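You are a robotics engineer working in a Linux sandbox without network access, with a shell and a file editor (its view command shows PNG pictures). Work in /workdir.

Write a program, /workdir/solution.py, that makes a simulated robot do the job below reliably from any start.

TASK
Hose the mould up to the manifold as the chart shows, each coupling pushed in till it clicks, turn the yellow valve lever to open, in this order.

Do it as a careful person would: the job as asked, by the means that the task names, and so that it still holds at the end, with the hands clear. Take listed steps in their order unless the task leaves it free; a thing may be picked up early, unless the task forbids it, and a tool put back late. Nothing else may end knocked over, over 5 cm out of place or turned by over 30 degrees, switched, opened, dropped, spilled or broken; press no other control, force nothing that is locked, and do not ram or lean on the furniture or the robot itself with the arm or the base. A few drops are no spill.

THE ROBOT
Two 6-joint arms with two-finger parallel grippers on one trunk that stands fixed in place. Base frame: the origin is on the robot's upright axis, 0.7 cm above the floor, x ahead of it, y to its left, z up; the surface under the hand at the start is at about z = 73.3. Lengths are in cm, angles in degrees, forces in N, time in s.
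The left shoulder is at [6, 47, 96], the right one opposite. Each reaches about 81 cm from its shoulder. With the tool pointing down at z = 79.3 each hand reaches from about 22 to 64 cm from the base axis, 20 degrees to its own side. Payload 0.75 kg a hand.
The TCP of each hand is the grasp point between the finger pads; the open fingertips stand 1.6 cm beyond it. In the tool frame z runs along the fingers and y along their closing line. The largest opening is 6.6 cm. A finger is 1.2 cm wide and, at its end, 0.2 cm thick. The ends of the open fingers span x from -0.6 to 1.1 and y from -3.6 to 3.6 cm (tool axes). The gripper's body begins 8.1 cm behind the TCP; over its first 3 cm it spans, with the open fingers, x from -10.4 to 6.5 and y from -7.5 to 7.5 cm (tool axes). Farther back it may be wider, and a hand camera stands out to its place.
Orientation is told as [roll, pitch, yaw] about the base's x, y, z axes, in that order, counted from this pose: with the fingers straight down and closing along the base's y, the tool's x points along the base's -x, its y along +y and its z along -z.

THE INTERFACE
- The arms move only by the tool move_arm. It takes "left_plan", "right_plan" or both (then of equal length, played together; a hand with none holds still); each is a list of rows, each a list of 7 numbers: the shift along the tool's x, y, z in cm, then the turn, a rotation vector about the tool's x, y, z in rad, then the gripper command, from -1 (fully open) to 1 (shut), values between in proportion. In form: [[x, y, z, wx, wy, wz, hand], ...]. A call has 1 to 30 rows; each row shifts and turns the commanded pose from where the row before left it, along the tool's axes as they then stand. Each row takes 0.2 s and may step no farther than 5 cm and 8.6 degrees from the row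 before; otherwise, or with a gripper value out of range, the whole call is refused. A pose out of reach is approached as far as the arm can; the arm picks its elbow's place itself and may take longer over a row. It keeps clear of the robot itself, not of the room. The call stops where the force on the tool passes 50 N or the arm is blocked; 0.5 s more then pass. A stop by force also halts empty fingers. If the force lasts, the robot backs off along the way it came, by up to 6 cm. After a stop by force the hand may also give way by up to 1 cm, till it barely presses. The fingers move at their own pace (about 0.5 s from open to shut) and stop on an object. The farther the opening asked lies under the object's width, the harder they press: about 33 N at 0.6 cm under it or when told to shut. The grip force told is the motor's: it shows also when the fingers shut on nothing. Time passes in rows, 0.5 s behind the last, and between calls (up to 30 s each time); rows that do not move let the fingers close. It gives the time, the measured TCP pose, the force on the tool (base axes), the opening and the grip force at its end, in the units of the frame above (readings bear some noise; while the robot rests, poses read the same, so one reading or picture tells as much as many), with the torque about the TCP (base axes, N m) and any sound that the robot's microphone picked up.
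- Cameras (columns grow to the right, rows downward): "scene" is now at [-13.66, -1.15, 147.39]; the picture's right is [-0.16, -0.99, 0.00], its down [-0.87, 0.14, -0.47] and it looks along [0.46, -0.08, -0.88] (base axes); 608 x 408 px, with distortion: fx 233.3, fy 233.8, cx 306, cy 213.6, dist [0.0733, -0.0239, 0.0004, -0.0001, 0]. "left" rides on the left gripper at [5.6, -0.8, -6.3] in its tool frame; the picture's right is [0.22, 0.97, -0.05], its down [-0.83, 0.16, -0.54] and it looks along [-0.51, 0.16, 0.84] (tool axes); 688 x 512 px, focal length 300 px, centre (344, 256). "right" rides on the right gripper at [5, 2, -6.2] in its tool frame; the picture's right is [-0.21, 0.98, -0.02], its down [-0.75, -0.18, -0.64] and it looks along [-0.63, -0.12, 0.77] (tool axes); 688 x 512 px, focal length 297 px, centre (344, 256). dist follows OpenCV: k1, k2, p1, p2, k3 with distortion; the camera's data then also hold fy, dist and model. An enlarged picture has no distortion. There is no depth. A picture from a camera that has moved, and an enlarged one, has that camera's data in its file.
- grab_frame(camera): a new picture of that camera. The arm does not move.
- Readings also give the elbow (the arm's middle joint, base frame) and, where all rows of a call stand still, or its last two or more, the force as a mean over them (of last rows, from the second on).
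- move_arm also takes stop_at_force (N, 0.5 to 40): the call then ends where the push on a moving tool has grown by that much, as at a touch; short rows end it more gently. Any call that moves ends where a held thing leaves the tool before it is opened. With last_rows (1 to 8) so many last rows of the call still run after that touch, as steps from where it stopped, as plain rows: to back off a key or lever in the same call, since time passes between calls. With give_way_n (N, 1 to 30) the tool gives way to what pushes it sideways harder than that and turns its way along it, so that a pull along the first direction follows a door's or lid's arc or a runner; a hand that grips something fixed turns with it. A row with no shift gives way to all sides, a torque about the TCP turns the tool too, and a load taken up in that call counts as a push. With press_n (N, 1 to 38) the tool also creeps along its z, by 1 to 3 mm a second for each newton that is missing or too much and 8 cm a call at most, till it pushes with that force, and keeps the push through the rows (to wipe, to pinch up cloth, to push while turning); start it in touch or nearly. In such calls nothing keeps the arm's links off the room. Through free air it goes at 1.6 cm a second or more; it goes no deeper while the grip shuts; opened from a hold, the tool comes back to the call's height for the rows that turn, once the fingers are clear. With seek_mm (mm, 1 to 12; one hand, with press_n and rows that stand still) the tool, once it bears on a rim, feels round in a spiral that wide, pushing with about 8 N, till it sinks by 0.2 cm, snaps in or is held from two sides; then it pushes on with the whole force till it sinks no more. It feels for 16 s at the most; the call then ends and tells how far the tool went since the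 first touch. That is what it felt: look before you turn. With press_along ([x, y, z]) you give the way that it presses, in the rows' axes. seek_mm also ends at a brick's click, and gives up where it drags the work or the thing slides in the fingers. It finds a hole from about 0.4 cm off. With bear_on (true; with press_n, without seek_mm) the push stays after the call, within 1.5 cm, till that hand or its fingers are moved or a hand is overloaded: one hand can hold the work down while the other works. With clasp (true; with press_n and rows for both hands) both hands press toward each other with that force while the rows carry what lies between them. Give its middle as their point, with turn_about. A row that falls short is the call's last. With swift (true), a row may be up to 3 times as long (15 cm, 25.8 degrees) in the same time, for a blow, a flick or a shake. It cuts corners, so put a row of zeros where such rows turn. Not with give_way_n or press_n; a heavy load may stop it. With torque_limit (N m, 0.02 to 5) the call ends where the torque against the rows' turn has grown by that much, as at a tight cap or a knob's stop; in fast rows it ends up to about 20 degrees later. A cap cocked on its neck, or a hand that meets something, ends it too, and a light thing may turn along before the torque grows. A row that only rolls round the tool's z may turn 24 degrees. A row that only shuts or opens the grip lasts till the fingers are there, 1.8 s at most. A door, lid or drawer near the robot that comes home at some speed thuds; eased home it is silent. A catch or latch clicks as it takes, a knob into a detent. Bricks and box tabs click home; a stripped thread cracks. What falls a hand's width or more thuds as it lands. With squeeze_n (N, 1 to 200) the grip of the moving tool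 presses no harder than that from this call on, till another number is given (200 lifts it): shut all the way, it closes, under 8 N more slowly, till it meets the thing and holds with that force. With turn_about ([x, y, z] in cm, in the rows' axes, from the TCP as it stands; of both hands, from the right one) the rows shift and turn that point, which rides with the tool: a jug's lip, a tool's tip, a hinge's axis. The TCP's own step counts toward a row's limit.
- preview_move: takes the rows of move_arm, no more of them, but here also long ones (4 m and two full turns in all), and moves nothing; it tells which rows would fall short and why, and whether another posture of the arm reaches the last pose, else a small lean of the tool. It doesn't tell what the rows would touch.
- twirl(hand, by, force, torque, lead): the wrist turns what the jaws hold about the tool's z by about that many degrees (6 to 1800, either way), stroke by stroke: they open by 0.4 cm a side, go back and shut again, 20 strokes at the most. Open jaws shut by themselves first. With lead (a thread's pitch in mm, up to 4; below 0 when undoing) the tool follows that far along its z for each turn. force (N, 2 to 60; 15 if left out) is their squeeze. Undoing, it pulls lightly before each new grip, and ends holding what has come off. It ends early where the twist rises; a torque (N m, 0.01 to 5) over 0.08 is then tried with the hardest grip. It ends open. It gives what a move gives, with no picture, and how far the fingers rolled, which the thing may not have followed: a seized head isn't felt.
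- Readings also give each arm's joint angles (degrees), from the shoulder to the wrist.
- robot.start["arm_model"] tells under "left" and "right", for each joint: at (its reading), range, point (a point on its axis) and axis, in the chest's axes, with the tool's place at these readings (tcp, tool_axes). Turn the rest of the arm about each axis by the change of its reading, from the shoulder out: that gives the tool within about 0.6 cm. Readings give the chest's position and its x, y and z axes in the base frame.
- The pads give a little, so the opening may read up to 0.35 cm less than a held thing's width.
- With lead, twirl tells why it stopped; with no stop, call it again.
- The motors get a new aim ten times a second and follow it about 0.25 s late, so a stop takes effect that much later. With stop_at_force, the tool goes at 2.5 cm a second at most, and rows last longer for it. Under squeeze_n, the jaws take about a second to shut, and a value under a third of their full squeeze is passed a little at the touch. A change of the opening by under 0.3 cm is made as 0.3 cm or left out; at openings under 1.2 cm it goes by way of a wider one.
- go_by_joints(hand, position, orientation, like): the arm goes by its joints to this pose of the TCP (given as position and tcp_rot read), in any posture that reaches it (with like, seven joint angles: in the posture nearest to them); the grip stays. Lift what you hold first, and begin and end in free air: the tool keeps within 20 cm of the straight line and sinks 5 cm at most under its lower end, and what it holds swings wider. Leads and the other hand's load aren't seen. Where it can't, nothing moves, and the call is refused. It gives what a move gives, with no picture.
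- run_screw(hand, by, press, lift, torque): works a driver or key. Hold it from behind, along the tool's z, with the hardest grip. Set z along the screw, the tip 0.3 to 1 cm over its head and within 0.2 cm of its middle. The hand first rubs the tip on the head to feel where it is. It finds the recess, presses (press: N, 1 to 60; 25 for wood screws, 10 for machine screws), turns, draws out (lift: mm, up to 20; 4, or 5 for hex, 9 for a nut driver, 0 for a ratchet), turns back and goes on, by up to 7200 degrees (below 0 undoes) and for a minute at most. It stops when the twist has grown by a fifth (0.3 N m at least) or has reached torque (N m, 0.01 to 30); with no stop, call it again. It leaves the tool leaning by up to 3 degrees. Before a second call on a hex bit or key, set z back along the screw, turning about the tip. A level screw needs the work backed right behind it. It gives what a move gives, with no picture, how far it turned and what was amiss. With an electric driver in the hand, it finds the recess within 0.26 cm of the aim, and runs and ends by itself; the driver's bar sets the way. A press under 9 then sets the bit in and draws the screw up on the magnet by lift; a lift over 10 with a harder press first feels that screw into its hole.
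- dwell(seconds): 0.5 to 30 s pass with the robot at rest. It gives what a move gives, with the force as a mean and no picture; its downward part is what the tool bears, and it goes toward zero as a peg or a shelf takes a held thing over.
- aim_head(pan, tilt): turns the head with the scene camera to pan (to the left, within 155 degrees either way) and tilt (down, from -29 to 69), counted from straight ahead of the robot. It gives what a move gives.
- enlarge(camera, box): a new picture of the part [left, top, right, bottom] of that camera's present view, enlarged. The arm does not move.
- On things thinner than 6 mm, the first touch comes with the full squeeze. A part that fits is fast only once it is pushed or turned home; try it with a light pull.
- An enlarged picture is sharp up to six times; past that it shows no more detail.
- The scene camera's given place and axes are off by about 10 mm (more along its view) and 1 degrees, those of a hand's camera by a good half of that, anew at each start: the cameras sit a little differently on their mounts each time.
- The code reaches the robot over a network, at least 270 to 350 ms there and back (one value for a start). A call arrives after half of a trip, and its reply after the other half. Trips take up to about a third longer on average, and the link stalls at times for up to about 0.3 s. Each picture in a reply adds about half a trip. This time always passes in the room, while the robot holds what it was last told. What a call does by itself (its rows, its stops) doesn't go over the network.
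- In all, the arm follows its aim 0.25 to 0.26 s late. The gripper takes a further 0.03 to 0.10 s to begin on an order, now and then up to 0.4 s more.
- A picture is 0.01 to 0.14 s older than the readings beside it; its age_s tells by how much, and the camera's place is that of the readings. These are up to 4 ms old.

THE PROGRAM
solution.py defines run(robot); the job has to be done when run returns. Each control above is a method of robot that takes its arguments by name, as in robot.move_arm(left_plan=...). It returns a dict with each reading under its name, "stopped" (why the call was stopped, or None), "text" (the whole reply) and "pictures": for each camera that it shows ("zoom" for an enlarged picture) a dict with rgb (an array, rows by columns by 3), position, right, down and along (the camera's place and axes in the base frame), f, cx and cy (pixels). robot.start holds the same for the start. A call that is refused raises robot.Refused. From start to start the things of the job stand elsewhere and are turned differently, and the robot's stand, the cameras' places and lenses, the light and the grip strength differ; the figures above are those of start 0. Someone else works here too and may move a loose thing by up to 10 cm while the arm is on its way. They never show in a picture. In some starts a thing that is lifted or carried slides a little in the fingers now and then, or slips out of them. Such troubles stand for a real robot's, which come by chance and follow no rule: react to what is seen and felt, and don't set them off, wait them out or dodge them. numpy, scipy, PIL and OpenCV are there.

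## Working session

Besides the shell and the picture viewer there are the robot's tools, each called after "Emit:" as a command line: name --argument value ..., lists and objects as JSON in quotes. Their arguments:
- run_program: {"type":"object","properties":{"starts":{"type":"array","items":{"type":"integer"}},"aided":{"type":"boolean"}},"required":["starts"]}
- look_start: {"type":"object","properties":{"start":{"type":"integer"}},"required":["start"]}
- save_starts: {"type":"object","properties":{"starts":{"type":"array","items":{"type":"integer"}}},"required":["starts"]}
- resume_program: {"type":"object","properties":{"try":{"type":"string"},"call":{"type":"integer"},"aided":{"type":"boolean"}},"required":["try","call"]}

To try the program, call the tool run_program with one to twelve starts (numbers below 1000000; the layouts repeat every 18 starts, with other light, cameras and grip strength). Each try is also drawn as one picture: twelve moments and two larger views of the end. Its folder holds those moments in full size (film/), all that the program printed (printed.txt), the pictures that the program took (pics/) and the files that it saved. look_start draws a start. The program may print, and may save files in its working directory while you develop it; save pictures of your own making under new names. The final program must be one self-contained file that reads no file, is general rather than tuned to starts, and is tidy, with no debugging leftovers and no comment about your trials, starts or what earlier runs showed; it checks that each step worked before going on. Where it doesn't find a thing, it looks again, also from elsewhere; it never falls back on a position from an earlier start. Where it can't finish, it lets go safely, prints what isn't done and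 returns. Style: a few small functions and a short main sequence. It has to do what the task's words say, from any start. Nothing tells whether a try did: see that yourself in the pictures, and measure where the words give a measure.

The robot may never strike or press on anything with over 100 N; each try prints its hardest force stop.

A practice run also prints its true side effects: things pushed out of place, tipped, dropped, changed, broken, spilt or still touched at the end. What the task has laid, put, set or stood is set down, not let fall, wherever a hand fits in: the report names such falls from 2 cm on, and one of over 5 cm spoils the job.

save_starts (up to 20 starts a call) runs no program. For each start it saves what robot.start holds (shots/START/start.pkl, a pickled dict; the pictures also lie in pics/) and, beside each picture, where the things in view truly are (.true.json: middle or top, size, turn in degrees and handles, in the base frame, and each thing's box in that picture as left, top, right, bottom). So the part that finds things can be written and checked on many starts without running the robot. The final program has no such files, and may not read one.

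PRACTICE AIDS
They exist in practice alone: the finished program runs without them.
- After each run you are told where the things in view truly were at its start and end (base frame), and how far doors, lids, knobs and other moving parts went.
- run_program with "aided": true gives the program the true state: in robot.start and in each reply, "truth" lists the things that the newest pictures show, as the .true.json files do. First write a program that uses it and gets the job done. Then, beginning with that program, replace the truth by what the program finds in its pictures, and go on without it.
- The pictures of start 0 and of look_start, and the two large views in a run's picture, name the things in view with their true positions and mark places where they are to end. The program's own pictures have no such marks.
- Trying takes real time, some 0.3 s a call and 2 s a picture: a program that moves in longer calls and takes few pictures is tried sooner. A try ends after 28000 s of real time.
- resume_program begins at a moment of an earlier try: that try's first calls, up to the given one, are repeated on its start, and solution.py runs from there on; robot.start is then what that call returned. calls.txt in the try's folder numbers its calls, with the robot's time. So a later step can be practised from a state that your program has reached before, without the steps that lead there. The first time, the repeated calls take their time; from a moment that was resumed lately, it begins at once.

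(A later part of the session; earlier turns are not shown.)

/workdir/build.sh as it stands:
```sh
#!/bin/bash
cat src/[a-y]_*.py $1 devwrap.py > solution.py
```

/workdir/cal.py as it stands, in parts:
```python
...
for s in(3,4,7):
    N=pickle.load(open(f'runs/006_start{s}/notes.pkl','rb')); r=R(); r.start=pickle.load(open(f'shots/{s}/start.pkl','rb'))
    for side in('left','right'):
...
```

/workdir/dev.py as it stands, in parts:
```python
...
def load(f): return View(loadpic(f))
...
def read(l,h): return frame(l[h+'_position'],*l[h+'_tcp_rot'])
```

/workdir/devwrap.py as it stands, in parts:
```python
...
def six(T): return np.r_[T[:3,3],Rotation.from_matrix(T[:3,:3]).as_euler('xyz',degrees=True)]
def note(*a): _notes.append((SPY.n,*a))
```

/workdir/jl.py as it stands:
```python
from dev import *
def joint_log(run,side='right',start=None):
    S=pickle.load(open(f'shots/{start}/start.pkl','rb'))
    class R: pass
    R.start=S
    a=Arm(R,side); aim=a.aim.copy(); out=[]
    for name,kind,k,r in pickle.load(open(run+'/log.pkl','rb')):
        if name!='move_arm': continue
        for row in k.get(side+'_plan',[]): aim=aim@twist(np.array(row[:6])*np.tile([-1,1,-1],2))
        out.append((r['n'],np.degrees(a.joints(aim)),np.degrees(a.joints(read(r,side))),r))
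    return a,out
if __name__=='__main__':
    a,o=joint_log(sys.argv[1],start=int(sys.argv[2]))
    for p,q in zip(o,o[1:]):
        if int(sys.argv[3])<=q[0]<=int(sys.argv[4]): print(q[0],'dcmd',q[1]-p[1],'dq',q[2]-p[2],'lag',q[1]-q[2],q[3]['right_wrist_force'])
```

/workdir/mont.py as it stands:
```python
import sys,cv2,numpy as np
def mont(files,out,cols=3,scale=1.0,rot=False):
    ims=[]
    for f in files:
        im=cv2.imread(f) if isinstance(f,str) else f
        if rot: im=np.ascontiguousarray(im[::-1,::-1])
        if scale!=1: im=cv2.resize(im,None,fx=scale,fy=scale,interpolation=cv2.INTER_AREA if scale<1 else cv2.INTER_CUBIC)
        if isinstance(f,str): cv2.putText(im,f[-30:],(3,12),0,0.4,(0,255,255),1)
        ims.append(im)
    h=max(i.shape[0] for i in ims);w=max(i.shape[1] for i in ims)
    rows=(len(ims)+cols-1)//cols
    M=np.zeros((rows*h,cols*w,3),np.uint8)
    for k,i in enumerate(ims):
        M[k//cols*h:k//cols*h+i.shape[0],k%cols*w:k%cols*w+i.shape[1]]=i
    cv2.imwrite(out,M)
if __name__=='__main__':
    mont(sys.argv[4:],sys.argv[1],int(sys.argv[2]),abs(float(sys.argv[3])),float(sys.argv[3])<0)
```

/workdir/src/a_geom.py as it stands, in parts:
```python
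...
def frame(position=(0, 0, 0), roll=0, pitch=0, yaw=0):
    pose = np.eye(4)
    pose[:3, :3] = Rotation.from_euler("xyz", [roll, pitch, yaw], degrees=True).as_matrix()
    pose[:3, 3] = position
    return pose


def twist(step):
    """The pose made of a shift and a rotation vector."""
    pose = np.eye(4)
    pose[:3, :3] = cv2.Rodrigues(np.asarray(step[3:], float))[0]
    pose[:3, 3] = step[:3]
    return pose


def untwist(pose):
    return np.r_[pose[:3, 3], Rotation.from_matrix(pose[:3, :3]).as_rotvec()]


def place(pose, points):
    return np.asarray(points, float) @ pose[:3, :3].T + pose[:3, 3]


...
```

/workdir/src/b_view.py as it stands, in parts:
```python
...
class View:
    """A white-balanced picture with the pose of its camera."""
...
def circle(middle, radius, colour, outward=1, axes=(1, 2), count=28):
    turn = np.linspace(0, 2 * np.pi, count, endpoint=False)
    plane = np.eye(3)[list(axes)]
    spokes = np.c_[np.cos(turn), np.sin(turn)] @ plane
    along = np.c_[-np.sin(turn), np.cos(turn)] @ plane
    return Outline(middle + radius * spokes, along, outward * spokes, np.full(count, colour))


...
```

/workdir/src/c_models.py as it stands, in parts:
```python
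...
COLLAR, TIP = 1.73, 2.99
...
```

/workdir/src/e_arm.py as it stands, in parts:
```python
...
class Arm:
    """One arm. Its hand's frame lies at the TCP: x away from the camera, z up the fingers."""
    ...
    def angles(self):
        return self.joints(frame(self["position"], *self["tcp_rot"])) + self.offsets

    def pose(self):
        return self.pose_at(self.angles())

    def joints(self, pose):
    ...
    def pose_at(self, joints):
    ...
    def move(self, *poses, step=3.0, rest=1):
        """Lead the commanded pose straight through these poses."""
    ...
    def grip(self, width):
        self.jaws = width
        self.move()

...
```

```bash
cd /workdir && cat > jl2.py <<'EOF'
from jl import *
def jac(a,q):
    T=a.pose_at(q); J=[]
    for d in np.eye(6)*1e-5:
        U=a.pose_at(q+d); J.append(np.r_[(U[:3,3]-T[:3,3])/100,Rotation.from_matrix(U[:3,:3]@T[:3,:3].T).as_rotvec()]/1e-5)
    return np.array(J).T
if __name__=='__main__':
    a,o=joint_log(sys.argv[1],start=int(sys.argv[2]))
    for p,q in zip(o,o[1:]):
        r=q[3]; tau=-jac(a,np.radians(q[2])).T@np.r_[r['right_wrist_force'],r['right_torque']]
        ja=np.delete(r['right_joint angles'],2)
        if int(sys.argv[3])<=q[0]<=int(sys.argv[4]): print(q[0],'dq',q[2]-p[2],'lag',q[1]-q[2],'tau',tau,'ja',(ja-q[2]).round(1))
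EOF
python jl2.py runs/007_start3 3 62 97 | tr -s ' '
```

```text
62 dq [ 0.15 -6.6 -0.01 4. 6.85 -5.26] lag [-0.08 -0.66 -0.45 -0.46 0.28 0.12] tau [-0.29 -2.45 -0.42 -0.12 0.8 0.04] ja [ 0.1 -11.2 11.3 0.1 -0. -0.1]
63 dq [ 11.75 14.49 -29.12 6.23 3.24 -46.12] lag [-0.05 0.45 -0.24 -0.03 -0.31 -0.1 ] tau [ 0.19 -0.87 -3.89 -0.13 -2.15 0.05] ja [ 0. -11.2 11.2 0. 0.1 -0.1]
64 dq [ -5. 8.88 -16.83 3.14 6.68 -8.21] lag [ 0.05 0.26 -0.3 -0.54 -0.05 0.19] tau [ 0.76 -1.88 -4.92 0.02 -2.95 0.1 ] ja [ 0. -11.3 11.3 0. 0. 0. ]
66 dq [-0.34 1.04 -1.42 -1.64 0.28 0.86] lag [-0.11 0.34 -0.32 -0.68 -0.33 0.45] tau [ 0.16 -0.74 -3.39 -0.26 -2.42 -0.02] ja [ -0. -11.2 11.2 0.1 0.1 -0.1]
67 dq [ 0.29 0.05 -0.46 0.65 0.31 -0.36] lag [-0.01 -0.85 0.01 -0.26 -0.6 -0.2 ] tau [-0.28 -2.8 -2.29 -0.14 -0.61 0.06] ja [ -0. -11.3 11.3 0. -0. 0. ]
68 dq [-0.05 -0.07 0.14 -0.23 -0.15 -0.39] lag [-0.17 -0.99 0.47 -0.81 -0.74 0.19] tau [-0.4 -1.32 0.72 -0.21 1.09 -0.07] ja [ 0. -11.2 11.1 0. 0.1 -0.1]
70 dq [-0.91 0.13 -0.32 0.61 0.14 -1.26] lag [-0.1 0.52 -0.57 -0.38 -0.12 0.23] tau [ 0.76 -1.23 -4.36 -0.05 -2.81 0.01] ja [ 0. -11.2 11.2 0. 0.1 -0. ]
71 dq [ 0.04 0.55 -0.8 -0.37 0.28 0.7 ] lag [ 0.02 0.13 -0.06 -0.64 -0.4 0.25] tau [ 0.92 -1.37 -4.9 -0.16 -3.23 -0.04] ja [ -0. -11.3 11.2 0.1 0.1 -0.1]
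72 dq [ 0.09 0.05 0.06 0.18 -0. 0.19] lag [-0.07 -1.42 0.67 -0.4 -0.83 0.05] tau [-0.83 -0.25 4.13 -0.05 3.22 -0.03] ja [ -0. -11.2 11.4 0. -0. -0. ]
74 dq [-0.43 0.81 -2.33 0.88 1.53 -1.62] lag [-0.35 0.26 -0.12 -0.39 -0.27 -0.08] tau [ 0.29 -1.54 -4.81 -0.14 -3.15 0.03] ja [ 0. -11.3 11.4 0. -0.1 -0.1]
75 dq [-0.35 0.04 -0.26 0.07 -0.24 -0.32] lag [-0.24 0.22 0.07 -0.45 -0.74 0.24] tau [ 0.49 -1.64 -4.8 -0.07 -3.31 0.03] ja [ -0. -11.3 11.3 0.1 -0. -0.2]
76 dq [ 0.12 -0.04 0.75 -0.03 -0.61 0.24] lag [-0. 0.26 0.12 -0.42 -0.12 0.01] tau [ 0.09 1.93 2.28 0.1 0.92 -0.06] ja [ -0. -11.2 11.1 0.1 0.1 -0. ]
78 dq [-0.13 0.42 -1.05 -0.26 0.93 -0.26] lag [-0.32 0.44 -0.44 -0.54 -0.26 0.27] tau [ 0.39 -1.4 -4.59 -0.29 -3.03 -0.05] ja [ -0. -11.2 11.1 0. 0.1 -0. ]
79 dq [-0.11 0.44 -0.51 -0.21 0.11 0.29] lag [-0.29 0.18 -0.22 -0.33 -0.37 -0.02] tau [-0. -1.08 -4.33 -0.38 -2.99 -0.05] ja [ -0. -11.3 11.3 0.1 0.1 -0.1]
80 dq [ 0.01 -0.05 -0.33 0.48 0.16 -0.7 ] lag [ 0.02 -1.49 0.11 -0.56 -0.52 0.3 ] tau [-0.36 -1.86 0.95 -0.12 1.31 -0.03] ja [ -0. -11.2 11.2 0.1 0.1 -0.1]
82 dq [-0.01 0.02 -0.22 0.02 -0.08 -0.05] lag [-0.14 -1.08 -0.49 -0.47 -0.08 0.07] tau [-0.16 -3.84 -2.89 -0.29 -0.86 -0.05] ja [ -0. -11.3 11.1 0.1 0.2 -0.1]
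83 dq [-0.02 0.06 -0.98 0.25 0.63 -0.2 ] lag [-0.29 -0.71 -0.35 -0.62 -0.35 -0.02] tau [-0.05 -3.83 -4.9 -0.31 -2.43 -0. ] ja [ 0. -11.3 11.4 0. -0. 0. ]
84 dq [ 0.27 -0.11 -0.66 0.23 0.48 -0.17] lag [-0.73 -0.16 -0.54 -0.75 -0.46 -0.13] tau [-0.55 -1.98 -4.54 -0.48 -2.98 -0.05] ja [ 0. -11.2 11.2 0.1 0.1 -0. ]
86 dq [ 0.08 0.32 -0.95 0.22 0.77 -0.13] lag [-0.97 -0.04 -0.46 -0.88 -0.85 -0.3 ] tau [-0.64 -2.42 -6.69 -0.54 -4.63 -0.03] ja [ -0. -11.3 11.4 -0. -0.1 -0.1]
87 dq [ 0.1 0.3 -0.62 0.12 0.39 -0.1 ] lag [-1.24 0.12 -0.72 -0.9 -0.85 -0.48] tau [-0.96 -3.39 -7.87 -0.68 -5.25 -0.02] ja [ 0.1 -11.2 11.1 0. 0.1 0. ]
88 dq [ 0.1 0.42 -0.76 0.18 0.48 -0.03] lag [-1.51 0.16 -0.87 -0.98 -0.94 -0.74] tau [-1.25 -3.08 -7.92 -0.81 -5.44 -0.09] ja [ -0. -11.3 11.2 0.1 0.1 -0.1]
89 dq [ 0.09 0.47 -0.89 0.26 0.52 -0.38] lag [-1.77 0.17 -0.91 -1.14 -1.05 -0.64] tau [-1.74 -2.89 -8. -0.91 -5.63 -0.1 ] ja [ 0.1 -11.2 11.2 -0. 0. 0. ]
91 dq [ 0.13 0.52 -0.92 0.2 0.53 -0.11] lag [-2.06 0.13 -0.93 -1.24 -1.17 -0.82] tau [-1.64 -2.99 -8.52 -0.95 -6.16 -0.13] ja [ 0. -11.2 11.2 -0. -0. -0.1]
92 dq [ 0.1 0.52 -0.91 0.12 0.6 -0.11] lag [-2.32 0.11 -0.99 -1.26 -1.34 -1. ] tau [-3.28 -2.46 -8.45 -1.37 -6.31 -0.1 ] ja [ 0. -11.2 11.2 0.1 -0. -0.1]
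93 dq [ 0.09 0.49 -0.88 0.22 0.52 -0.26] lag [-2.57 0.13 -1.09 -1.39 -1.41 -1.02] tau [-2.78 -3.13 -8.99 -1.23 -6.65 -0.1 ] ja [ 0.1 -11.2 11.4 -0. -0. 0. ]
94 dq [ 0.12 0.53 -0.91 0.13 0.57 -0.17] lag [-2.85 0.11 -1.2 -1.43 -1.53 -1.13] tau [-3.3 -3.4 -9.28 -1.36 -6.83 -0.1 ] ja [ 0. -11.2 11.2 0. 0. -0.1]
96 dq [ 0.12 0.69 -1.23 0.3 0.73 -0.28] lag [-3.13 -0.05 -1.01 -1.63 -1.79 -1.14] tau [-3.34 -3.89 -9.89 -1.44 -7.29 -0.12] ja [ 0. -11.2 11.2 0. 0.1 -0. ]
97 dq [ 0.12 0.59 -1.1 0.11 0.72 -0.08] lag [-3.41 -0.1 -0.97 -1.65 -2.03 -1.34] tau [ -3.51 -4.25 -10.56 -1.49 -7.88 -0.13] ja [ -0. -11.3 11.2 0.1 0. -0.1]
```

```bash
cd /workdir && python - <<'EOF'
from jl import *
a,o=joint_log('runs/007_start3',start=3)
print([x[1].tolist() for x in o if x[0]==64], a.shoulder, a.links)
EOF
cat > e7.py <<'EOF'

def run(robot):
    print(list(robot.start.keys()))
    a=Arm.__new__(Arm); a.robot=robot; a.side='right'; a.shoulder=np.array(SH); a.links=np.array(LK); a.offsets=np.zeros(6); a.jaws=0
    a.aim=a.pose_at(np.radians(AIM)); a.move(); T0=a.aim.copy()
    def rep(tag): print(tag,(a.pose()[:3,3]-a.aim[:3,3])@T0[:3,:3],np.degrees(a.joints(a.aim)-a.angles()),a['wrist_force'])
    rep('0')
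    for i in range(5): a.move(T0@frame((.003*(i%2*2-1),0,0)),rest=2); rep('tiny')
    rng=np.random.default_rng(0); F=np.radians([.15,.8,.55,.3,.35,.2])
    for amps,hold in (((2,1.7,1.45,1.25,1.1,.95,.8,.6),1),((2,1.7,1.45,1.25,1.1,.95,.8,.6),2),(np.linspace(2.2,.3,20),1)):
        for i in range(7):
            T=T0@frame(rng.uniform(-.3,.3,3)); q=a.joints(T)
            a.move(*[a.pose_at(q+F*A*(-1)**k) for k,A in enumerate(amps) for _ in range(hold)],T,step=3.5,rest=2); rep(f'dith{len(amps)},{hold}')
EOF
python - <<'EOF' >> /workdir/e7.py
import sys; sys.path.insert(0,'/workdir')
import os; os.chdir('/workdir')
from jl import *
a,o=joint_log('runs/007_start3',start=3)
print('AIM=',[x[1].tolist() for x in o if x[0]==64][0]); print('SH=',a.shoulder.tolist()); print('LK=',a.links.tolist())
EOF
./build.sh e7.py
```

```text
[[53.22232653453837, 57.63888096307557, 58.33281447775741, -10.748206158343661, 52.411786534877095, 49.76493501516578]] [  5.99 -47.    96.  ] [30.58 30.   19.97]
```

Emit:
resume_program --try "007_start3" --call 64 --aided true

```text
start 3: the program ran to its end; ended at 254 s after 34 calls; force stops 0; side effects: wt blue hose a is still touched; picture: runs/009_start3/film.png
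truly, at the start (base frame, cm): black hose middle [28.6, 33.7, 73.7]; black coupling middle [36.6, 26.3, 74.1], turned -155.0 degrees; black coupling middle [31.8, 23.6, 74.1], turned -138.0 degrees; red hose middle [25.4, -1.6, 73.7]; red coupling middle [33.8, 7.4, 74.1], turned -100.0 degrees; red coupling middle [38.5, -4.8, 74.1], turned -51.0 degrees; blue hose middle [26.9, -23.5, 73.7]; blue coupling middle [35.9, -23.3, 74.1], turned -130.0 degrees; blue coupling middle [38.2, -28.6, 74.1], turned -91.0 degrees; yellow valve lever middle [51.6, 15.5, 83.2], turned to 0.0 degrees (shut 0.0, open 90.0); steel mould middle [57.0, -9.2, 78.5], turned -79.0 degrees
truly, at the end (base frame, cm): black hose middle [28.6, 33.7, 73.7]; black coupling middle [36.6, 26.3, 74.1], turned -155.0 degrees; black coupling middle [31.8, 23.6, 74.1], turned -138.0 degrees; red hose middle [25.4, -1.6, 73.7]; red coupling middle [33.8, 7.4, 74.1], turned -100.0 degrees; red coupling middle [38.5, -4.8, 74.1], turned -51.0 degrees; blue hose middle [31.2, -13.7, 75.0]; blue coupling middle [42.6, -3.3, 78.0], turned -79.0 degrees; blue coupling middle [38.3, -28.3, 74.1], turned -130.0 degrees; yellow valve lever middle [51.6, 15.5, 83.2], turned to 0.0 degrees (shut 0.0, open 90.0); steel mould middle [57.0, -9.2, 78.5], turned -79.0 degrees
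truly, parts that move: yellow valve lever turns from 0 (shut) to 90 (open) degrees: 0 at the start, 0 to 0 on the way, 0 at the end
, 'right_mean force', 'right_torque', 'right_opening', 'right_grasp_force', 'right_joint angles', 'right_elbow', "right joints allow a turn about the tool's z of", 'chest position', 'chest axes', 'head pan, tilt', 'truth', 'pictures', 'arm_model']
0 [-0.15  0.01  0.12] [ 0.01  0.28 -0.3  -0.53 -0.06  0.15] [-10.1, -13.9, 1.5]
tiny [-0.15  0.01  0.12] [ 0.02  0.27 -0.29 -0.53 -0.07  0.15] [-9.9, -13.6, 0.7]
tiny [-0.12  0.04  0.17] [-0.02  0.21 -0.06 -0.46 -0.31  0.1 ] [-9.7, -14.5, 0.8]
tiny [-0.12  0.04  0.17] [-0.01  0.2  -0.05 -0.47 -0.32  0.11] [-6.8, -10.5, 1.3]
tiny [-0.12  0.04  0.17] [-0.02  0.21 -0.06 -0.46 -0.31  0.1 ] [-8.0, -9.6, 1.0]
tiny [-0.12  0.04  0.17] [-0.01  0.2  -0.05 -0.47 -0.32  0.11] [-4.1, -5.0, 2.0]
dith8,1 [-0.37 -0.08 -0.53] [-0.05 -0.8   0.45 -0.34 -0.66  0.11] [6.8, 6.6, -3.3]
dith8,1 [-0.26  0.1  -0.32] [-0.06 -0.41  0.1  -0.5   0.05  0.4 ] [0.8, 2.5, -1.3]
dith8,1 [-0.19 -0.05 -0.25] [ 0.07 -0.5   0.5  -0.54 -0.71  0.29] [-7.6, -9.9, -1.5]
dith8,1 [-0.3   0.17 -0.28] [-0.17 -0.61  0.61 -0.49 -0.58  0.13] [0.1, 1.8, -0.4]
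dith8,1 [-0.5  -0.06 -0.8 ] [-0.07 -0.88 -0.04 -0.39  0.17  0.33] [9.5, 12.4, -3.7]
dith8,1 [-0.25  0.05 -0.32] [-0.01 -0.43  0.16 -0.57 -0.07  0.3 ] [3.1, 4.9, -2.1]
dith8,1 [-0.36  0.18 -0.37] [-0.2  -0.68  0.52 -0.5  -0.42  0.19] [3.0, 5.3, -1.9]
dith8,2 [-0.28 -0.01 -0.43] [ 0.03 -0.55  0.16 -0.58 -0.09  0.33] [5.0, 6.4, -1.0]
dith8,2 [-0.5  -0.16 -0.78] [-0.   -0.99  0.25 -0.45 -0.44  0.35] [4.9, 5.7, -4.6]
dith8,2 [-0.32 -0.04 -0.42] [-0.   -0.58  0.27 -0.5  -0.39  0.25] [-2.1, -3.6, -1.4]
dith8,2 [-0.46 -0.21 -0.62] [ 0.06 -0.66 -0.06 -0.49 -0.27  0.25] [-0.7, -0.5, -2.8]
dith8,2 [-0.31  0.15 -0.5 ] [-0.1  -0.82  0.56 -0.56 -0.25  0.2 ] [4.6, 6.6, -3.0]
dith8,2 [-0.39  0.01 -0.55] [-0.03 -0.76  0.33 -0.63 -0.31  0.47] [3.8, 3.6, -4.1]
dith8,2 [-0.34  0.09 -0.45] [-0.08 -0.7   0.44 -0.63 -0.34  0.46] [4.0, 5.8, -2.7]
dith20,1 [-0.36  0.04 -0.44] [-0.05 -0.59  0.21 -0.6  -0.21  0.07] [-1.8, -2.1, -2.8]
dith20,1 [-0.59 -0.06 -0.62] [-0.1  -0.61 -0.23 -0.58 -0.04  0.03] [2.7, 3.6, -2.0]
dith20,1 [-0.4   0.09 -0.56] [-0.1  -0.8   0.35 -0.58 -0.18  0.29] [3.8, 5.4, -2.2]
dith20,1 [-0.58 -0.03 -0.58] [-0.17 -0.79  0.24 -0.49 -0.61  0.04] [-2.1, -1.9, -1.1]
dith20,1 [-0.21  0.11 -0.36] [-0.06 -0.57  0.37 -0.42 -0.12 -0.01] [6.2, 7.9, -0.7]
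dith20,1 [-0.68  0.04 -0.84] [-0.18 -0.98  0.06 -0.67 -0.01  0.09] [8.8, 12.2, -4.2]
dith20,1 [-0.44  0.05 -0.37] [-0.1  -0.39 -0.09 -0.67 -0.04  0.05] [-5.0, -7.4, -0.9]
```

```bash
cd /workdir && cat > e8.py <<'EOF'

def run(robot):
    a=Arm.__new__(Arm); a.robot=robot; a.side='right'; a.shoulder=np.array(SH); a.links=np.array(LK); a.offsets=np.zeros(6); a.jaws=0
    q0=np.radians(AIM); a.aim=a.pose_at(q0); a.move()
    d=np.radians([.03,-.06,.06,.04,-.04,.04])
    for k in [*range(0,45),*range(45,-1,-1)]:
        a.move(a.pose_at(q0+k*d),rest=2); note(np.degrees(k*d),np.degrees(a.angles()-q0),a['mean force'])
EOF
tail -3 e7.py >> e8.py; ./build.sh e8.py
cat > plot.py <<'EOF'
import numpy as np,cv2
def plot(series,size=(400,300),title=''):
    im=np.full((size[1],size[0],3),255,np.uint8); X=np.concatenate([s[0] for s in series]); Y=np.concatenate([s[1] for s in series])
    lo=np.array([X.min(),Y.min()]); hi=np.array([X.max(),Y.max()])+1e-9
    cols=[(0,0,200),(200,0,0),(0,140,0),(0,0,0),(180,0,180),(0,160,200)]
    for (x,y),c in zip(series,cols*9):
        P=(np.c_[x,y]-lo)/(hi-lo)*(np.array(size)-40)+20; P[:,1]=size[1]-P[:,1]; P=P.round().astype(np.int32)
        cv2.polylines(im,[P],False,c,1,cv2.LINE_AA)
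        for p in P: cv2.circle(im,tuple(map(int,p)),2,c,-1)
    cv2.putText(im,f'{title} x {lo[0]:.2f}..{hi[0]:.2f} y {lo[1]:.2f}..{hi[1]:.2f}',(4,12),0,.4,(0,0,0)); return im
def sheet(f,ims,cols):
    ims=ims+[ims[0]*0]*(-len(ims)%cols); cv2.imwrite(f,np.vstack([np.hstack(ims[i:i+cols]) for i in range(0,len(ims),cols)]))
EOF
```

```text
(no output)
```

Emit:
resume_program --try "007_start3" --call 64

```text
start 3: the program ran to its end; ended at 262 s after 92 calls; force stops 0; side effects: wt blue hose a is still touched; picture: runs/010_start3/film.png
truly, at the start (base frame, cm): black hose middle [28.6, 33.7, 73.7]; black coupling middle [36.6, 26.3, 74.1], turned -155.0 degrees; black coupling middle [31.8, 23.6, 74.1], turned -138.0 degrees; red hose middle [25.4, -1.6, 73.7]; red coupling middle [33.8, 7.4, 74.1], turned -100.0 degrees; red coupling middle [38.5, -4.8, 74.1], turned -51.0 degrees; blue hose middle [26.9, -23.5, 73.7]; blue coupling middle [35.9, -23.3, 74.1], turned -130.0 degrees; blue coupling middle [38.2, -28.6, 74.1], turned -91.0 degrees; yellow valve lever middle [51.6, 15.5, 83.2], turned to 0.0 degrees (shut 0.0, open 90.0); steel mould middle [57.0, -9.2, 78.5], turned -79.0 degrees
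truly, at the end (base frame, cm): black hose middle [28.6, 33.7, 73.7]; black coupling middle [36.6, 26.3, 74.1], turned -155.0 degrees; black coupling middle [31.8, 23.6, 74.1], turned -138.0 degrees; red hose middle [25.4, -1.6, 73.7]; red coupling middle [33.8, 7.4, 74.1], turned -100.0 degrees; red coupling middle [38.5, -4.8, 74.1], turned -51.0 degrees; blue hose middle [31.3, -13.8, 75.4]; blue coupling middle [42.5, -3.0, 78.9], turned -79.0 degrees; blue coupling middle [38.3, -28.3, 74.1], turned -126.0 degrees; yellow valve lever middle [51.6, 15.5, 83.2], turned to 0.0 degrees (shut 0.0, open 90.0); steel mould middle [57.0, -9.2, 78.5], turned -79.0 degrees
truly, parts that move: yellow valve lever turns from 0 (shut) to 90 (open) degrees: 0 at the start, 0 to 0 on the way, 0 at the end
```

```bash
cd /workdir && python - <<'EOF'
import pickle,glob; from plot import *
N=pickle.load(open(sorted(glob.glob('runs/*'))[-1]+'/notes.pkl','rb'))
c=np.array([n[1] for n in N]); m=np.array([n[2] for n in N]); f=np.array([n[3] for n in N])
sheet('tmp/p.png',[plot([(c[:46,j],m[:46,j]),(c[45:,j],m[45:,j])],title=str(j)) for j in range(6)]+[plot([(np.arange(len(f)),f[:,j]) for j in range(3)],title='F')],3)
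EOF
```

```text
(no output)
```

View /workdir/tmp/p.png

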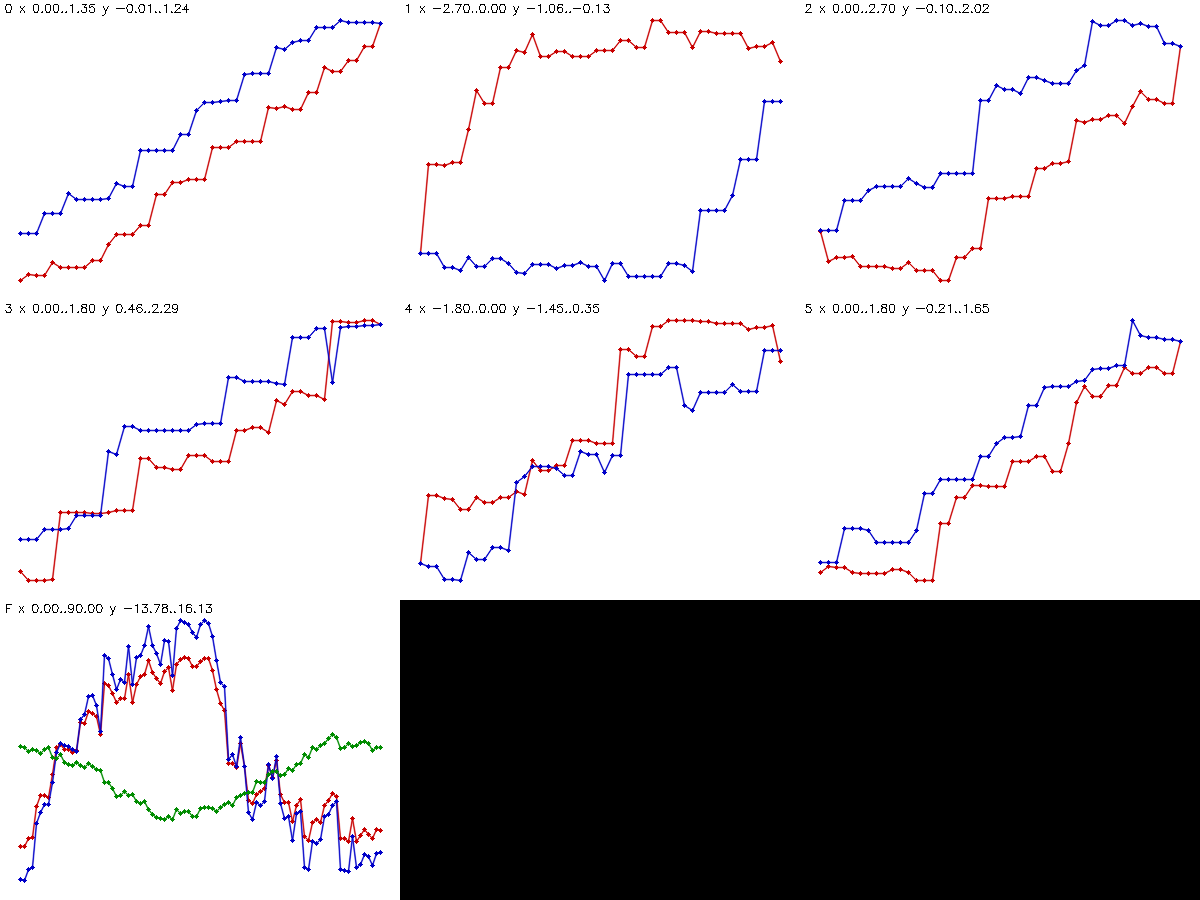

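```bash
cd /workdir && python - <<'EOF'
import cv2,numpy as np
ims=[cv2.resize(cv2.imread(f'runs/007_start3/pics/{n}_zoom.png')[250:430,270:450],None,fx=3.3,fy=3.3,interpolation=cv2.INTER_CUBIC) for n in ('082','087')]
cv2.imwrite('tmp/m.png',np.clip(np.hstack(ims)*1.8,0,255))
EOF
```

```text
[ WARN:0@0.069] global loadsave.cpp:1063 imwrite_ Unsupported depth image for selected encoder is fallbacked to CV_8U.
```

View /workdir/tmp/m.png

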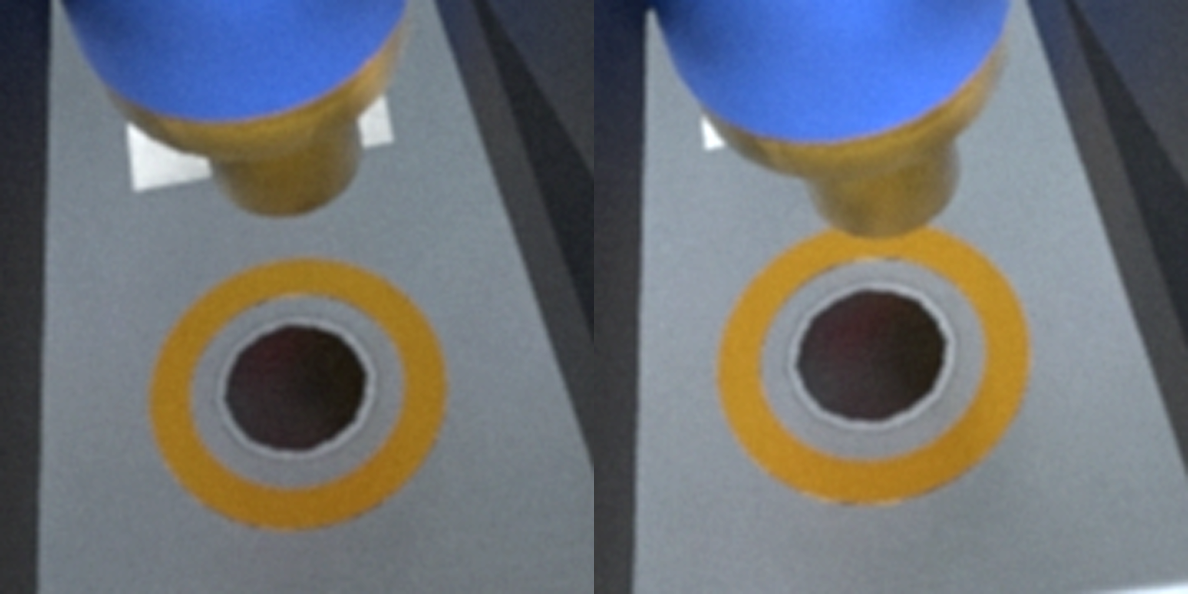

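```bash
cd /workdir && cat > e9.py <<'EOF'

def run(robot):
    a=Arm.__new__(Arm); a.robot=robot; a.side='right'; a.shoulder=np.array(SH); a.links=np.array(LK); a.offsets=np.zeros(6); a.jaws=0
    q0=np.radians(AIM); a.aim=a.pose_at(q0); a.move()
    G=frame((-.42,0,-.9),0,15.3)@frame((TIP,0,0)); P=a.aim@G; rng=np.random.default_rng(1)
    for back,step in (((-2.5,0,0),.25),((-2.5,0,0),.6),((-2.5,0,0),1.3),((-2.5,0,1.5),.6),((-4,0,0),.6)):
        E=[]
        for i in range(8):
            T=P@frame(rng.uniform(-.3,.3,3))
            a.move(T@frame(back)@inv(G),step=1.5,rest=0); a.move(T@inv(G),step=step,rest=1)
            E.append(six(inv(T)@a.pose()@G)); note(back,step,E[-1],np.degrees(a.joints(a.aim)-a.angles()))
        print(back,step,np.mean(E,0),np.std(E,0))
EOF
tail -3 e7.py >> e9.py; ./build.sh e9.py
```

```text
(no output)
```

Emit:
resume_program --try "007_start3" --call 64

```text
start 3: the program ran to its end; ended at 271 s after 81 calls; force stops 0; side effects: wt blue hose a is still touched; picture: runs/011_start3/film.png
truly, at the start (base frame, cm): black hose middle [28.6, 33.7, 73.7]; black coupling middle [36.6, 26.3, 74.1], turned -155.0 degrees; black coupling middle [31.8, 23.6, 74.1], turned -138.0 degrees; red hose middle [25.4, -1.6, 73.7]; red coupling middle [33.8, 7.4, 74.1], turned -100.0 degrees; red coupling middle [38.5, -4.8, 74.1], turned -51.0 degrees; blue hose middle [26.9, -23.5, 73.7]; blue coupling middle [35.9, -23.3, 74.1], turned -130.0 degrees; blue coupling middle [38.2, -28.6, 74.1], turned -91.0 degrees; yellow valve lever middle [51.6, 15.5, 83.2], turned to 0.0 degrees (shut 0.0, open 90.0); steel mould middle [57.0, -9.2, 78.5], turned -79.0 degrees
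truly, at the end (base frame, cm): black hose middle [28.6, 33.7, 73.7]; black coupling middle [36.6, 26.3, 74.1], turned -155.0 degrees; black coupling middle [31.8, 23.6, 74.1], turned -138.0 degrees; red hose middle [25.4, -1.6, 73.7]; red coupling middle [33.8, 7.4, 74.1], turned -100.0 degrees; red coupling middle [38.5, -4.8, 74.1], turned -51.0 degrees; blue hose middle [31.1, -13.9, 75.3]; blue coupling middle [42.2, -3.2, 78.8], turned -79.0 degrees; blue coupling middle [38.3, -28.3, 74.1], turned -126.0 degrees; yellow valve lever middle [51.6, 15.5, 83.2], turned to 0.0 degrees (shut 0.0, open 90.0); steel mould middle [57.0, -9.2, 78.5], turned -79.0 degrees
truly, parts that move: yellow valve lever turns from 0 (shut) to 90 (open) degrees: 0 at the start, 0 to 0 on the way, 0 at the end
(-2.5, 0, 0) 0.25 [-0.33  0.17  0.03  0.19  0.37 -0.02] [0.05 0.04 0.09 0.05 0.03 0.03]
(-2.5, 0, 0) 0.6 [-0.33  0.12  0.02  0.21  0.38 -0.03] [0.04 0.04 0.06 0.05 0.   0.01]
(-2.5, 0, 0) 1.3 [-0.31  0.03  0.06  0.21  0.37 -0.13] [0.05 0.06 0.03 0.05 0.03 0.01]
(-2.5, 0, 1.5) 0.6 [-0.43  0.13  0.08  0.19  0.38 -0.02] [0.08 0.03 0.04 0.05 0.   0.03]
(-4, 0, 0) 0.6 [-0.56  0.09  0.05  0.19  0.37 -0.01] [0.08 0.06 0.05 0.05 0.03 0.05]
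```

```bash
cd /workdir && cut -d' ' -f5- runs/011_start3/notes.txt | sed -n '1,16p'
```

```text
0.25 [-0.35 0.12 0.17 0.14 0.38 -0.05] [-0.22 0.42 -0.35 -0.43 -0.26 -0.02]
0.25 [-0.25 0.22 0.08 0.14 0.38 -0.05] [-0.21 0.06 0.17 -0.45 -0.41 0.02]
0.25 [-0.35 0.16 0.13 0.14 0.38 -0.05] [-0.24 0.33 -0.26 -0.42 -0.27 -0.05]
0.25 [-0.33 0.21 0.04 0.14 0.39 0.05] [-0.26 0.18 -0.13 -0.44 -0.22 0.04]
0.25 [-0.37 0.11 -0.06 0.24 0.28 -0.02] [-0.23 0.33 -0.68 -0.36 0.3 -0.13]
0.25 [-0.4 0.14 0.04 0.24 0.38 -0.02] [-0.24 0.38 -0.54 -0.48 0.04 -0.05]
0.25 [-0.3 0.21 0.02 0.24 0.38 -0.02] [-0.22 0.15 -0.11 -0.51 -0.15 0.02]
0.25 [-0.26 0.16 -0.14 0.24 0.38 -0.02] [-0.15 -0.01 -0.15 -0.49 0.06 0.04]
0.6 [-0.33 0.08 -0.09 0.14 0.38 -0.05] [-0.17 0.2 -0.46 -0.39 0.08 -0.05]
0.6 [-0.32 0.17 0.11 0.24 0.38 -0.02] [-0.2 0.31 -0.25 -0.51 -0.17 0.04]
0.6 [-0.36 0.06 -0.04 0.24 0.38 -0.02] [-0.15 0.36 -0.66 -0.48 0.2 0.02]
0.6 [-0.29 0.15 0.02 0.14 0.38 -0.05] [-0.2 0.16 -0.14 -0.42 -0.2 -0.02]
0.6 [-0.34 0.09 -0. 0.14 0.38 -0.05] [-0.19 0.28 -0.43 -0.41 -0.03 -0.04]
0.6 [-0.33 0.14 0.01 0.24 0.38 -0.02] [-0.19 0.26 -0.36 -0.49 0. 0.02]
0.6 [-0.25 0.09 0.08 0.24 0.38 -0.02] [-0.09 0.28 -0.26 -0.53 -0.11 0.16]
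0.6 [-0.39 0.15 0.05 0.24 0.38 -0.02] [-0.25 0.38 -0.51 -0.48 0.01 -0.05]
```

```bash
cd /workdir && cat > e10.py <<'EOF'

KP=np.array([70,300,300,75,150,10])
def bend(a,q,point,force):
    local=place(inv(a.pose_at(q)),point)
    return np.array([(place(a.pose_at(q+d),local)-point)@force for d in np.eye(6)*1e-4])*100/KP
def run(robot):
    a=Arm.__new__(Arm); a.robot=robot; a.side='right'; a.shoulder=np.array(SH); a.links=np.array(LK); a.offsets=np.zeros(6); a.jaws=0
    q0=np.radians(AIM); a.aim=a.pose_at(q0); a.move()
    G=frame((-.42,0,-.9),0,15.3)@frame((TIP,0,0)); P=np.array(PP); lead=np.zeros(6)
    ex=lambda:{k:v for k,v in a.reply.items() if not k.startswith(('left','right','chest','head')) and k not in('text','time','truth','pictures','stopped')}
    def go(x):
        a.move(P@frame((-3,0,0))@twist(lead)@inv(G),step=1.5,rest=0); a.move(P@frame((x,0,0))@twist(lead)@inv(G),step=.6)
        e=untwist(inv(P)@a.pose()@G); print('go',x,e*[1,1,1,57,57,57],a['wrist_force'],ex()); return e
    for i in range(8):
        e=go(-.4); e[0]+=.4; lead-=e/min(i+1,2)
        if i and go(.7)[0]>.3: break
    else: return
    T=P@frame((1.26,0,0))@twist(lead)@inv(G); q=a.joints(T)
    for F in range(0,33,3):
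        a.move(a.pose_at(q+bend(a,q,P[:3,3],F*P[:3,0])),step=.5); print(F,six(inv(P)@a.pose()@G),a['wrist_force'],ex())
        if ex(): break
    print(a.reply['text'][-200:])
    robot.grab_frame(camera='right')
    a.move(T,step=1); print(six(inv(P)@a.pose()@G),a['wrist_force'],ex())
    a.grip(3.4); print(six(inv(P)@a.pose()@G),a['wrist_force'],ex()); robot.grab_frame(camera='right')
    a.move(T@frame((0,0,5))); robot.grab_frame(camera='right')
EOF
tail -3 e7.py >> e10.py; python - <<'EOF' >> e10.py
from jl import *
a,o=joint_log('runs/007_start3',start=3)
r=[x[3] for x in o if x[0]==80][0]
print('PP=',(read(r,'right')@frame((-.42,-.01,-.91),0,15.07,.16)@frame((TIP,0,0))@inv(frame((-.2,.05,-.09),-.09,-.14,.33))).tolist())
EOF
./build.sh e10.py
```

```text
(no output)
```

Emit:
resume_program --try "007_start3" --call 64

```text
start 3: the program ran to its end; ended at 154 s after 19 calls; force stops 0; side effects: none; picture: runs/012_start3/film.png
truly, at the start (base frame, cm): black hose middle [28.6, 33.7, 73.7]; black coupling middle [36.6, 26.3, 74.1], turned -155.0 degrees; black coupling middle [31.8, 23.6, 74.1], turned -138.0 degrees; red hose middle [25.4, -1.6, 73.7]; red coupling middle [33.8, 7.4, 74.1], turned -100.0 degrees; red coupling middle [38.5, -4.8, 74.1], turned -51.0 degrees; blue hose middle [26.9, -23.5, 73.7]; blue coupling middle [35.9, -23.3, 74.1], turned -130.0 degrees; blue coupling middle [38.2, -28.6, 74.1], turned -91.0 degrees; yellow valve lever middle [51.6, 15.5, 83.2], turned to 0.0 degrees (shut 0.0, open 90.0); steel mould middle [57.0, -9.2, 78.5], turned -79.0 degrees
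truly, at the end (base frame, cm): black hose middle [28.6, 33.7, 73.7]; black coupling middle [36.6, 26.3, 74.1], turned -155.0 degrees; black coupling middle [31.8, 23.6, 74.1], turned -138.0 degrees; red hose middle [25.4, -1.6, 73.7]; red coupling middle [33.8, 7.4, 74.1], turned -100.0 degrees; red coupling middle [38.5, -4.8, 74.1], turned -51.0 degrees; blue hose middle [33.8, -12.8, 75.3]; blue coupling middle [46.6, -2.8, 78.8], turned -79.0 degrees; blue coupling middle [38.3, -28.3, 74.1], turned -133.0 degrees; yellow valve lever middle [51.6, 15.5, 83.2], turned to 0.0 degrees (shut 0.0, open 90.0); steel mould middle [57.0, -9.2, 78.5], turned -79.0 degrees
truly, parts that move: yellow valve lever turns from 0 (shut) to 90 (open) degrees: 0 at the start, 0 to 0 on the way, 0 at the end
go -0.4 [-0.67  0.1   0.17  0.34  0.58 -0.04] [-11.5, -14.2, 1.5] {}
go -0.4 [-0.42 -0.02 -0.13 -0.14 -0.12 -0.14] [-11.8, -14.8, 1.1] {}
go 0.7 [ 0.44  0.01 -0.12 -0.33  0.27 -0.41] [-15.3, -17.1, 3.3] {}
0 [ 0.74  0.05 -0.11 -0.42  0.56 -0.65] [-17.8, -20.5, 4.3] {}
3 [ 0.81  0.05 -0.11 -0.43  0.78 -0.16] [-14.1, -12.8, 5.0] {}
6 [ 0.85  0.04 -0.12 -0.33  0.78 -0.23] [-19.4, -15.9, 5.1] {}
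9 [ 0.96  0.05 -0.11 -0.33  0.77 -0.33] [-15.6, -7.7, 3.8] {}
12 [ 1.07  0.01 -0.11 -0.23  0.68 -0.2 ] [-10.3, 1.0, 2.3] {}
15 [ 1.31  0.02 -0.11  0.15  0.27 -0.28] [-7.8, 5.2, 1.9] {'heard': 'snap'}
 turn about the tool's z of: [130.0, -220.0]
chest position: [-0.04, -0.01, 96.0]
chest axes: [[1.0, 0.0, 0.0003], [0.0, 1.0, 0.0001], [-0.0003, -0.0001, 1.0]]
head pan, tilt: [-3.9, 51.9]
heard: snap
[ 1.3   0.05 -0.1  -0.04  0.07 -0.32] [8.1, 9.6, 4.1] {}
[ 1.26  0.09 -0.21 -0.05 -0.02 -0.02] [7.4, 9.1, -0.1] {}
```

```bash
cd /workdir && ls runs/012_start3/pics | grep png | tail -4; python mont.py tmp/m.png 3 0.65 $(ls runs/012_start3/pics/*right.png | tail -3)
```

```text
100_right.png
103_right.png
105_right.png
```

View /workdir/tmp/m.png

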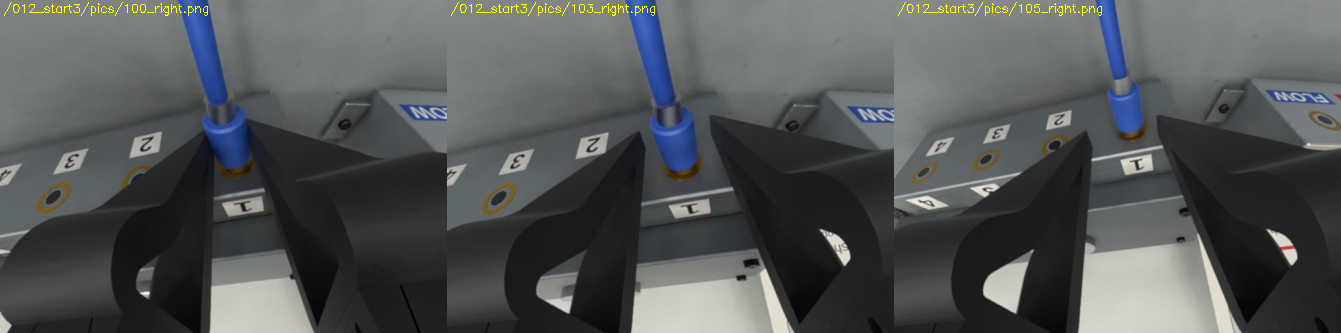

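```bash
cd /workdir && ls runs/012_start3/film | tail -4; python - <<'EOF'
from dev import *
ims=[]
for s in range(18):
    S=pickle.load(open(f'shots/{s}/start.pkl','rb')); p=S['pictures']['scene']; v=View(p)
    X,Y=np.meshgrid(np.arange(85,18,-.3),np.arange(58,-58,-.3),indexing='ij'); P=np.stack([X,Y,X*0+74.5],-1)
    L=(P-v.pose[:3,3])@v.pose[:3,:3]; K=np.array([[p['f'],0,p['cx']],[0,p['fy'],p['cy']],[0,0,1]])
    uv=cv2.projectPoints(L.reshape(-1,3),np.zeros(3),np.zeros(3),K,np.array(p['dist']))[0].reshape(*X.shape,2).astype(np.float32)
    im=cv2.remap(np.clip(v.rgb[...,::-1]*1.15,0,255).astype(np.uint8),uv,None,cv2.INTER_CUBIC); cv2.putText(im,str(s),(3,15),0,.5,(0,255,255),2); ims.append(im)
from plot import sheet; sheet('tmp/lay.png',ims,4)
EOF
```

```text
08_147s.png
09_147s.png
10_154s.png
11_154s.png
```

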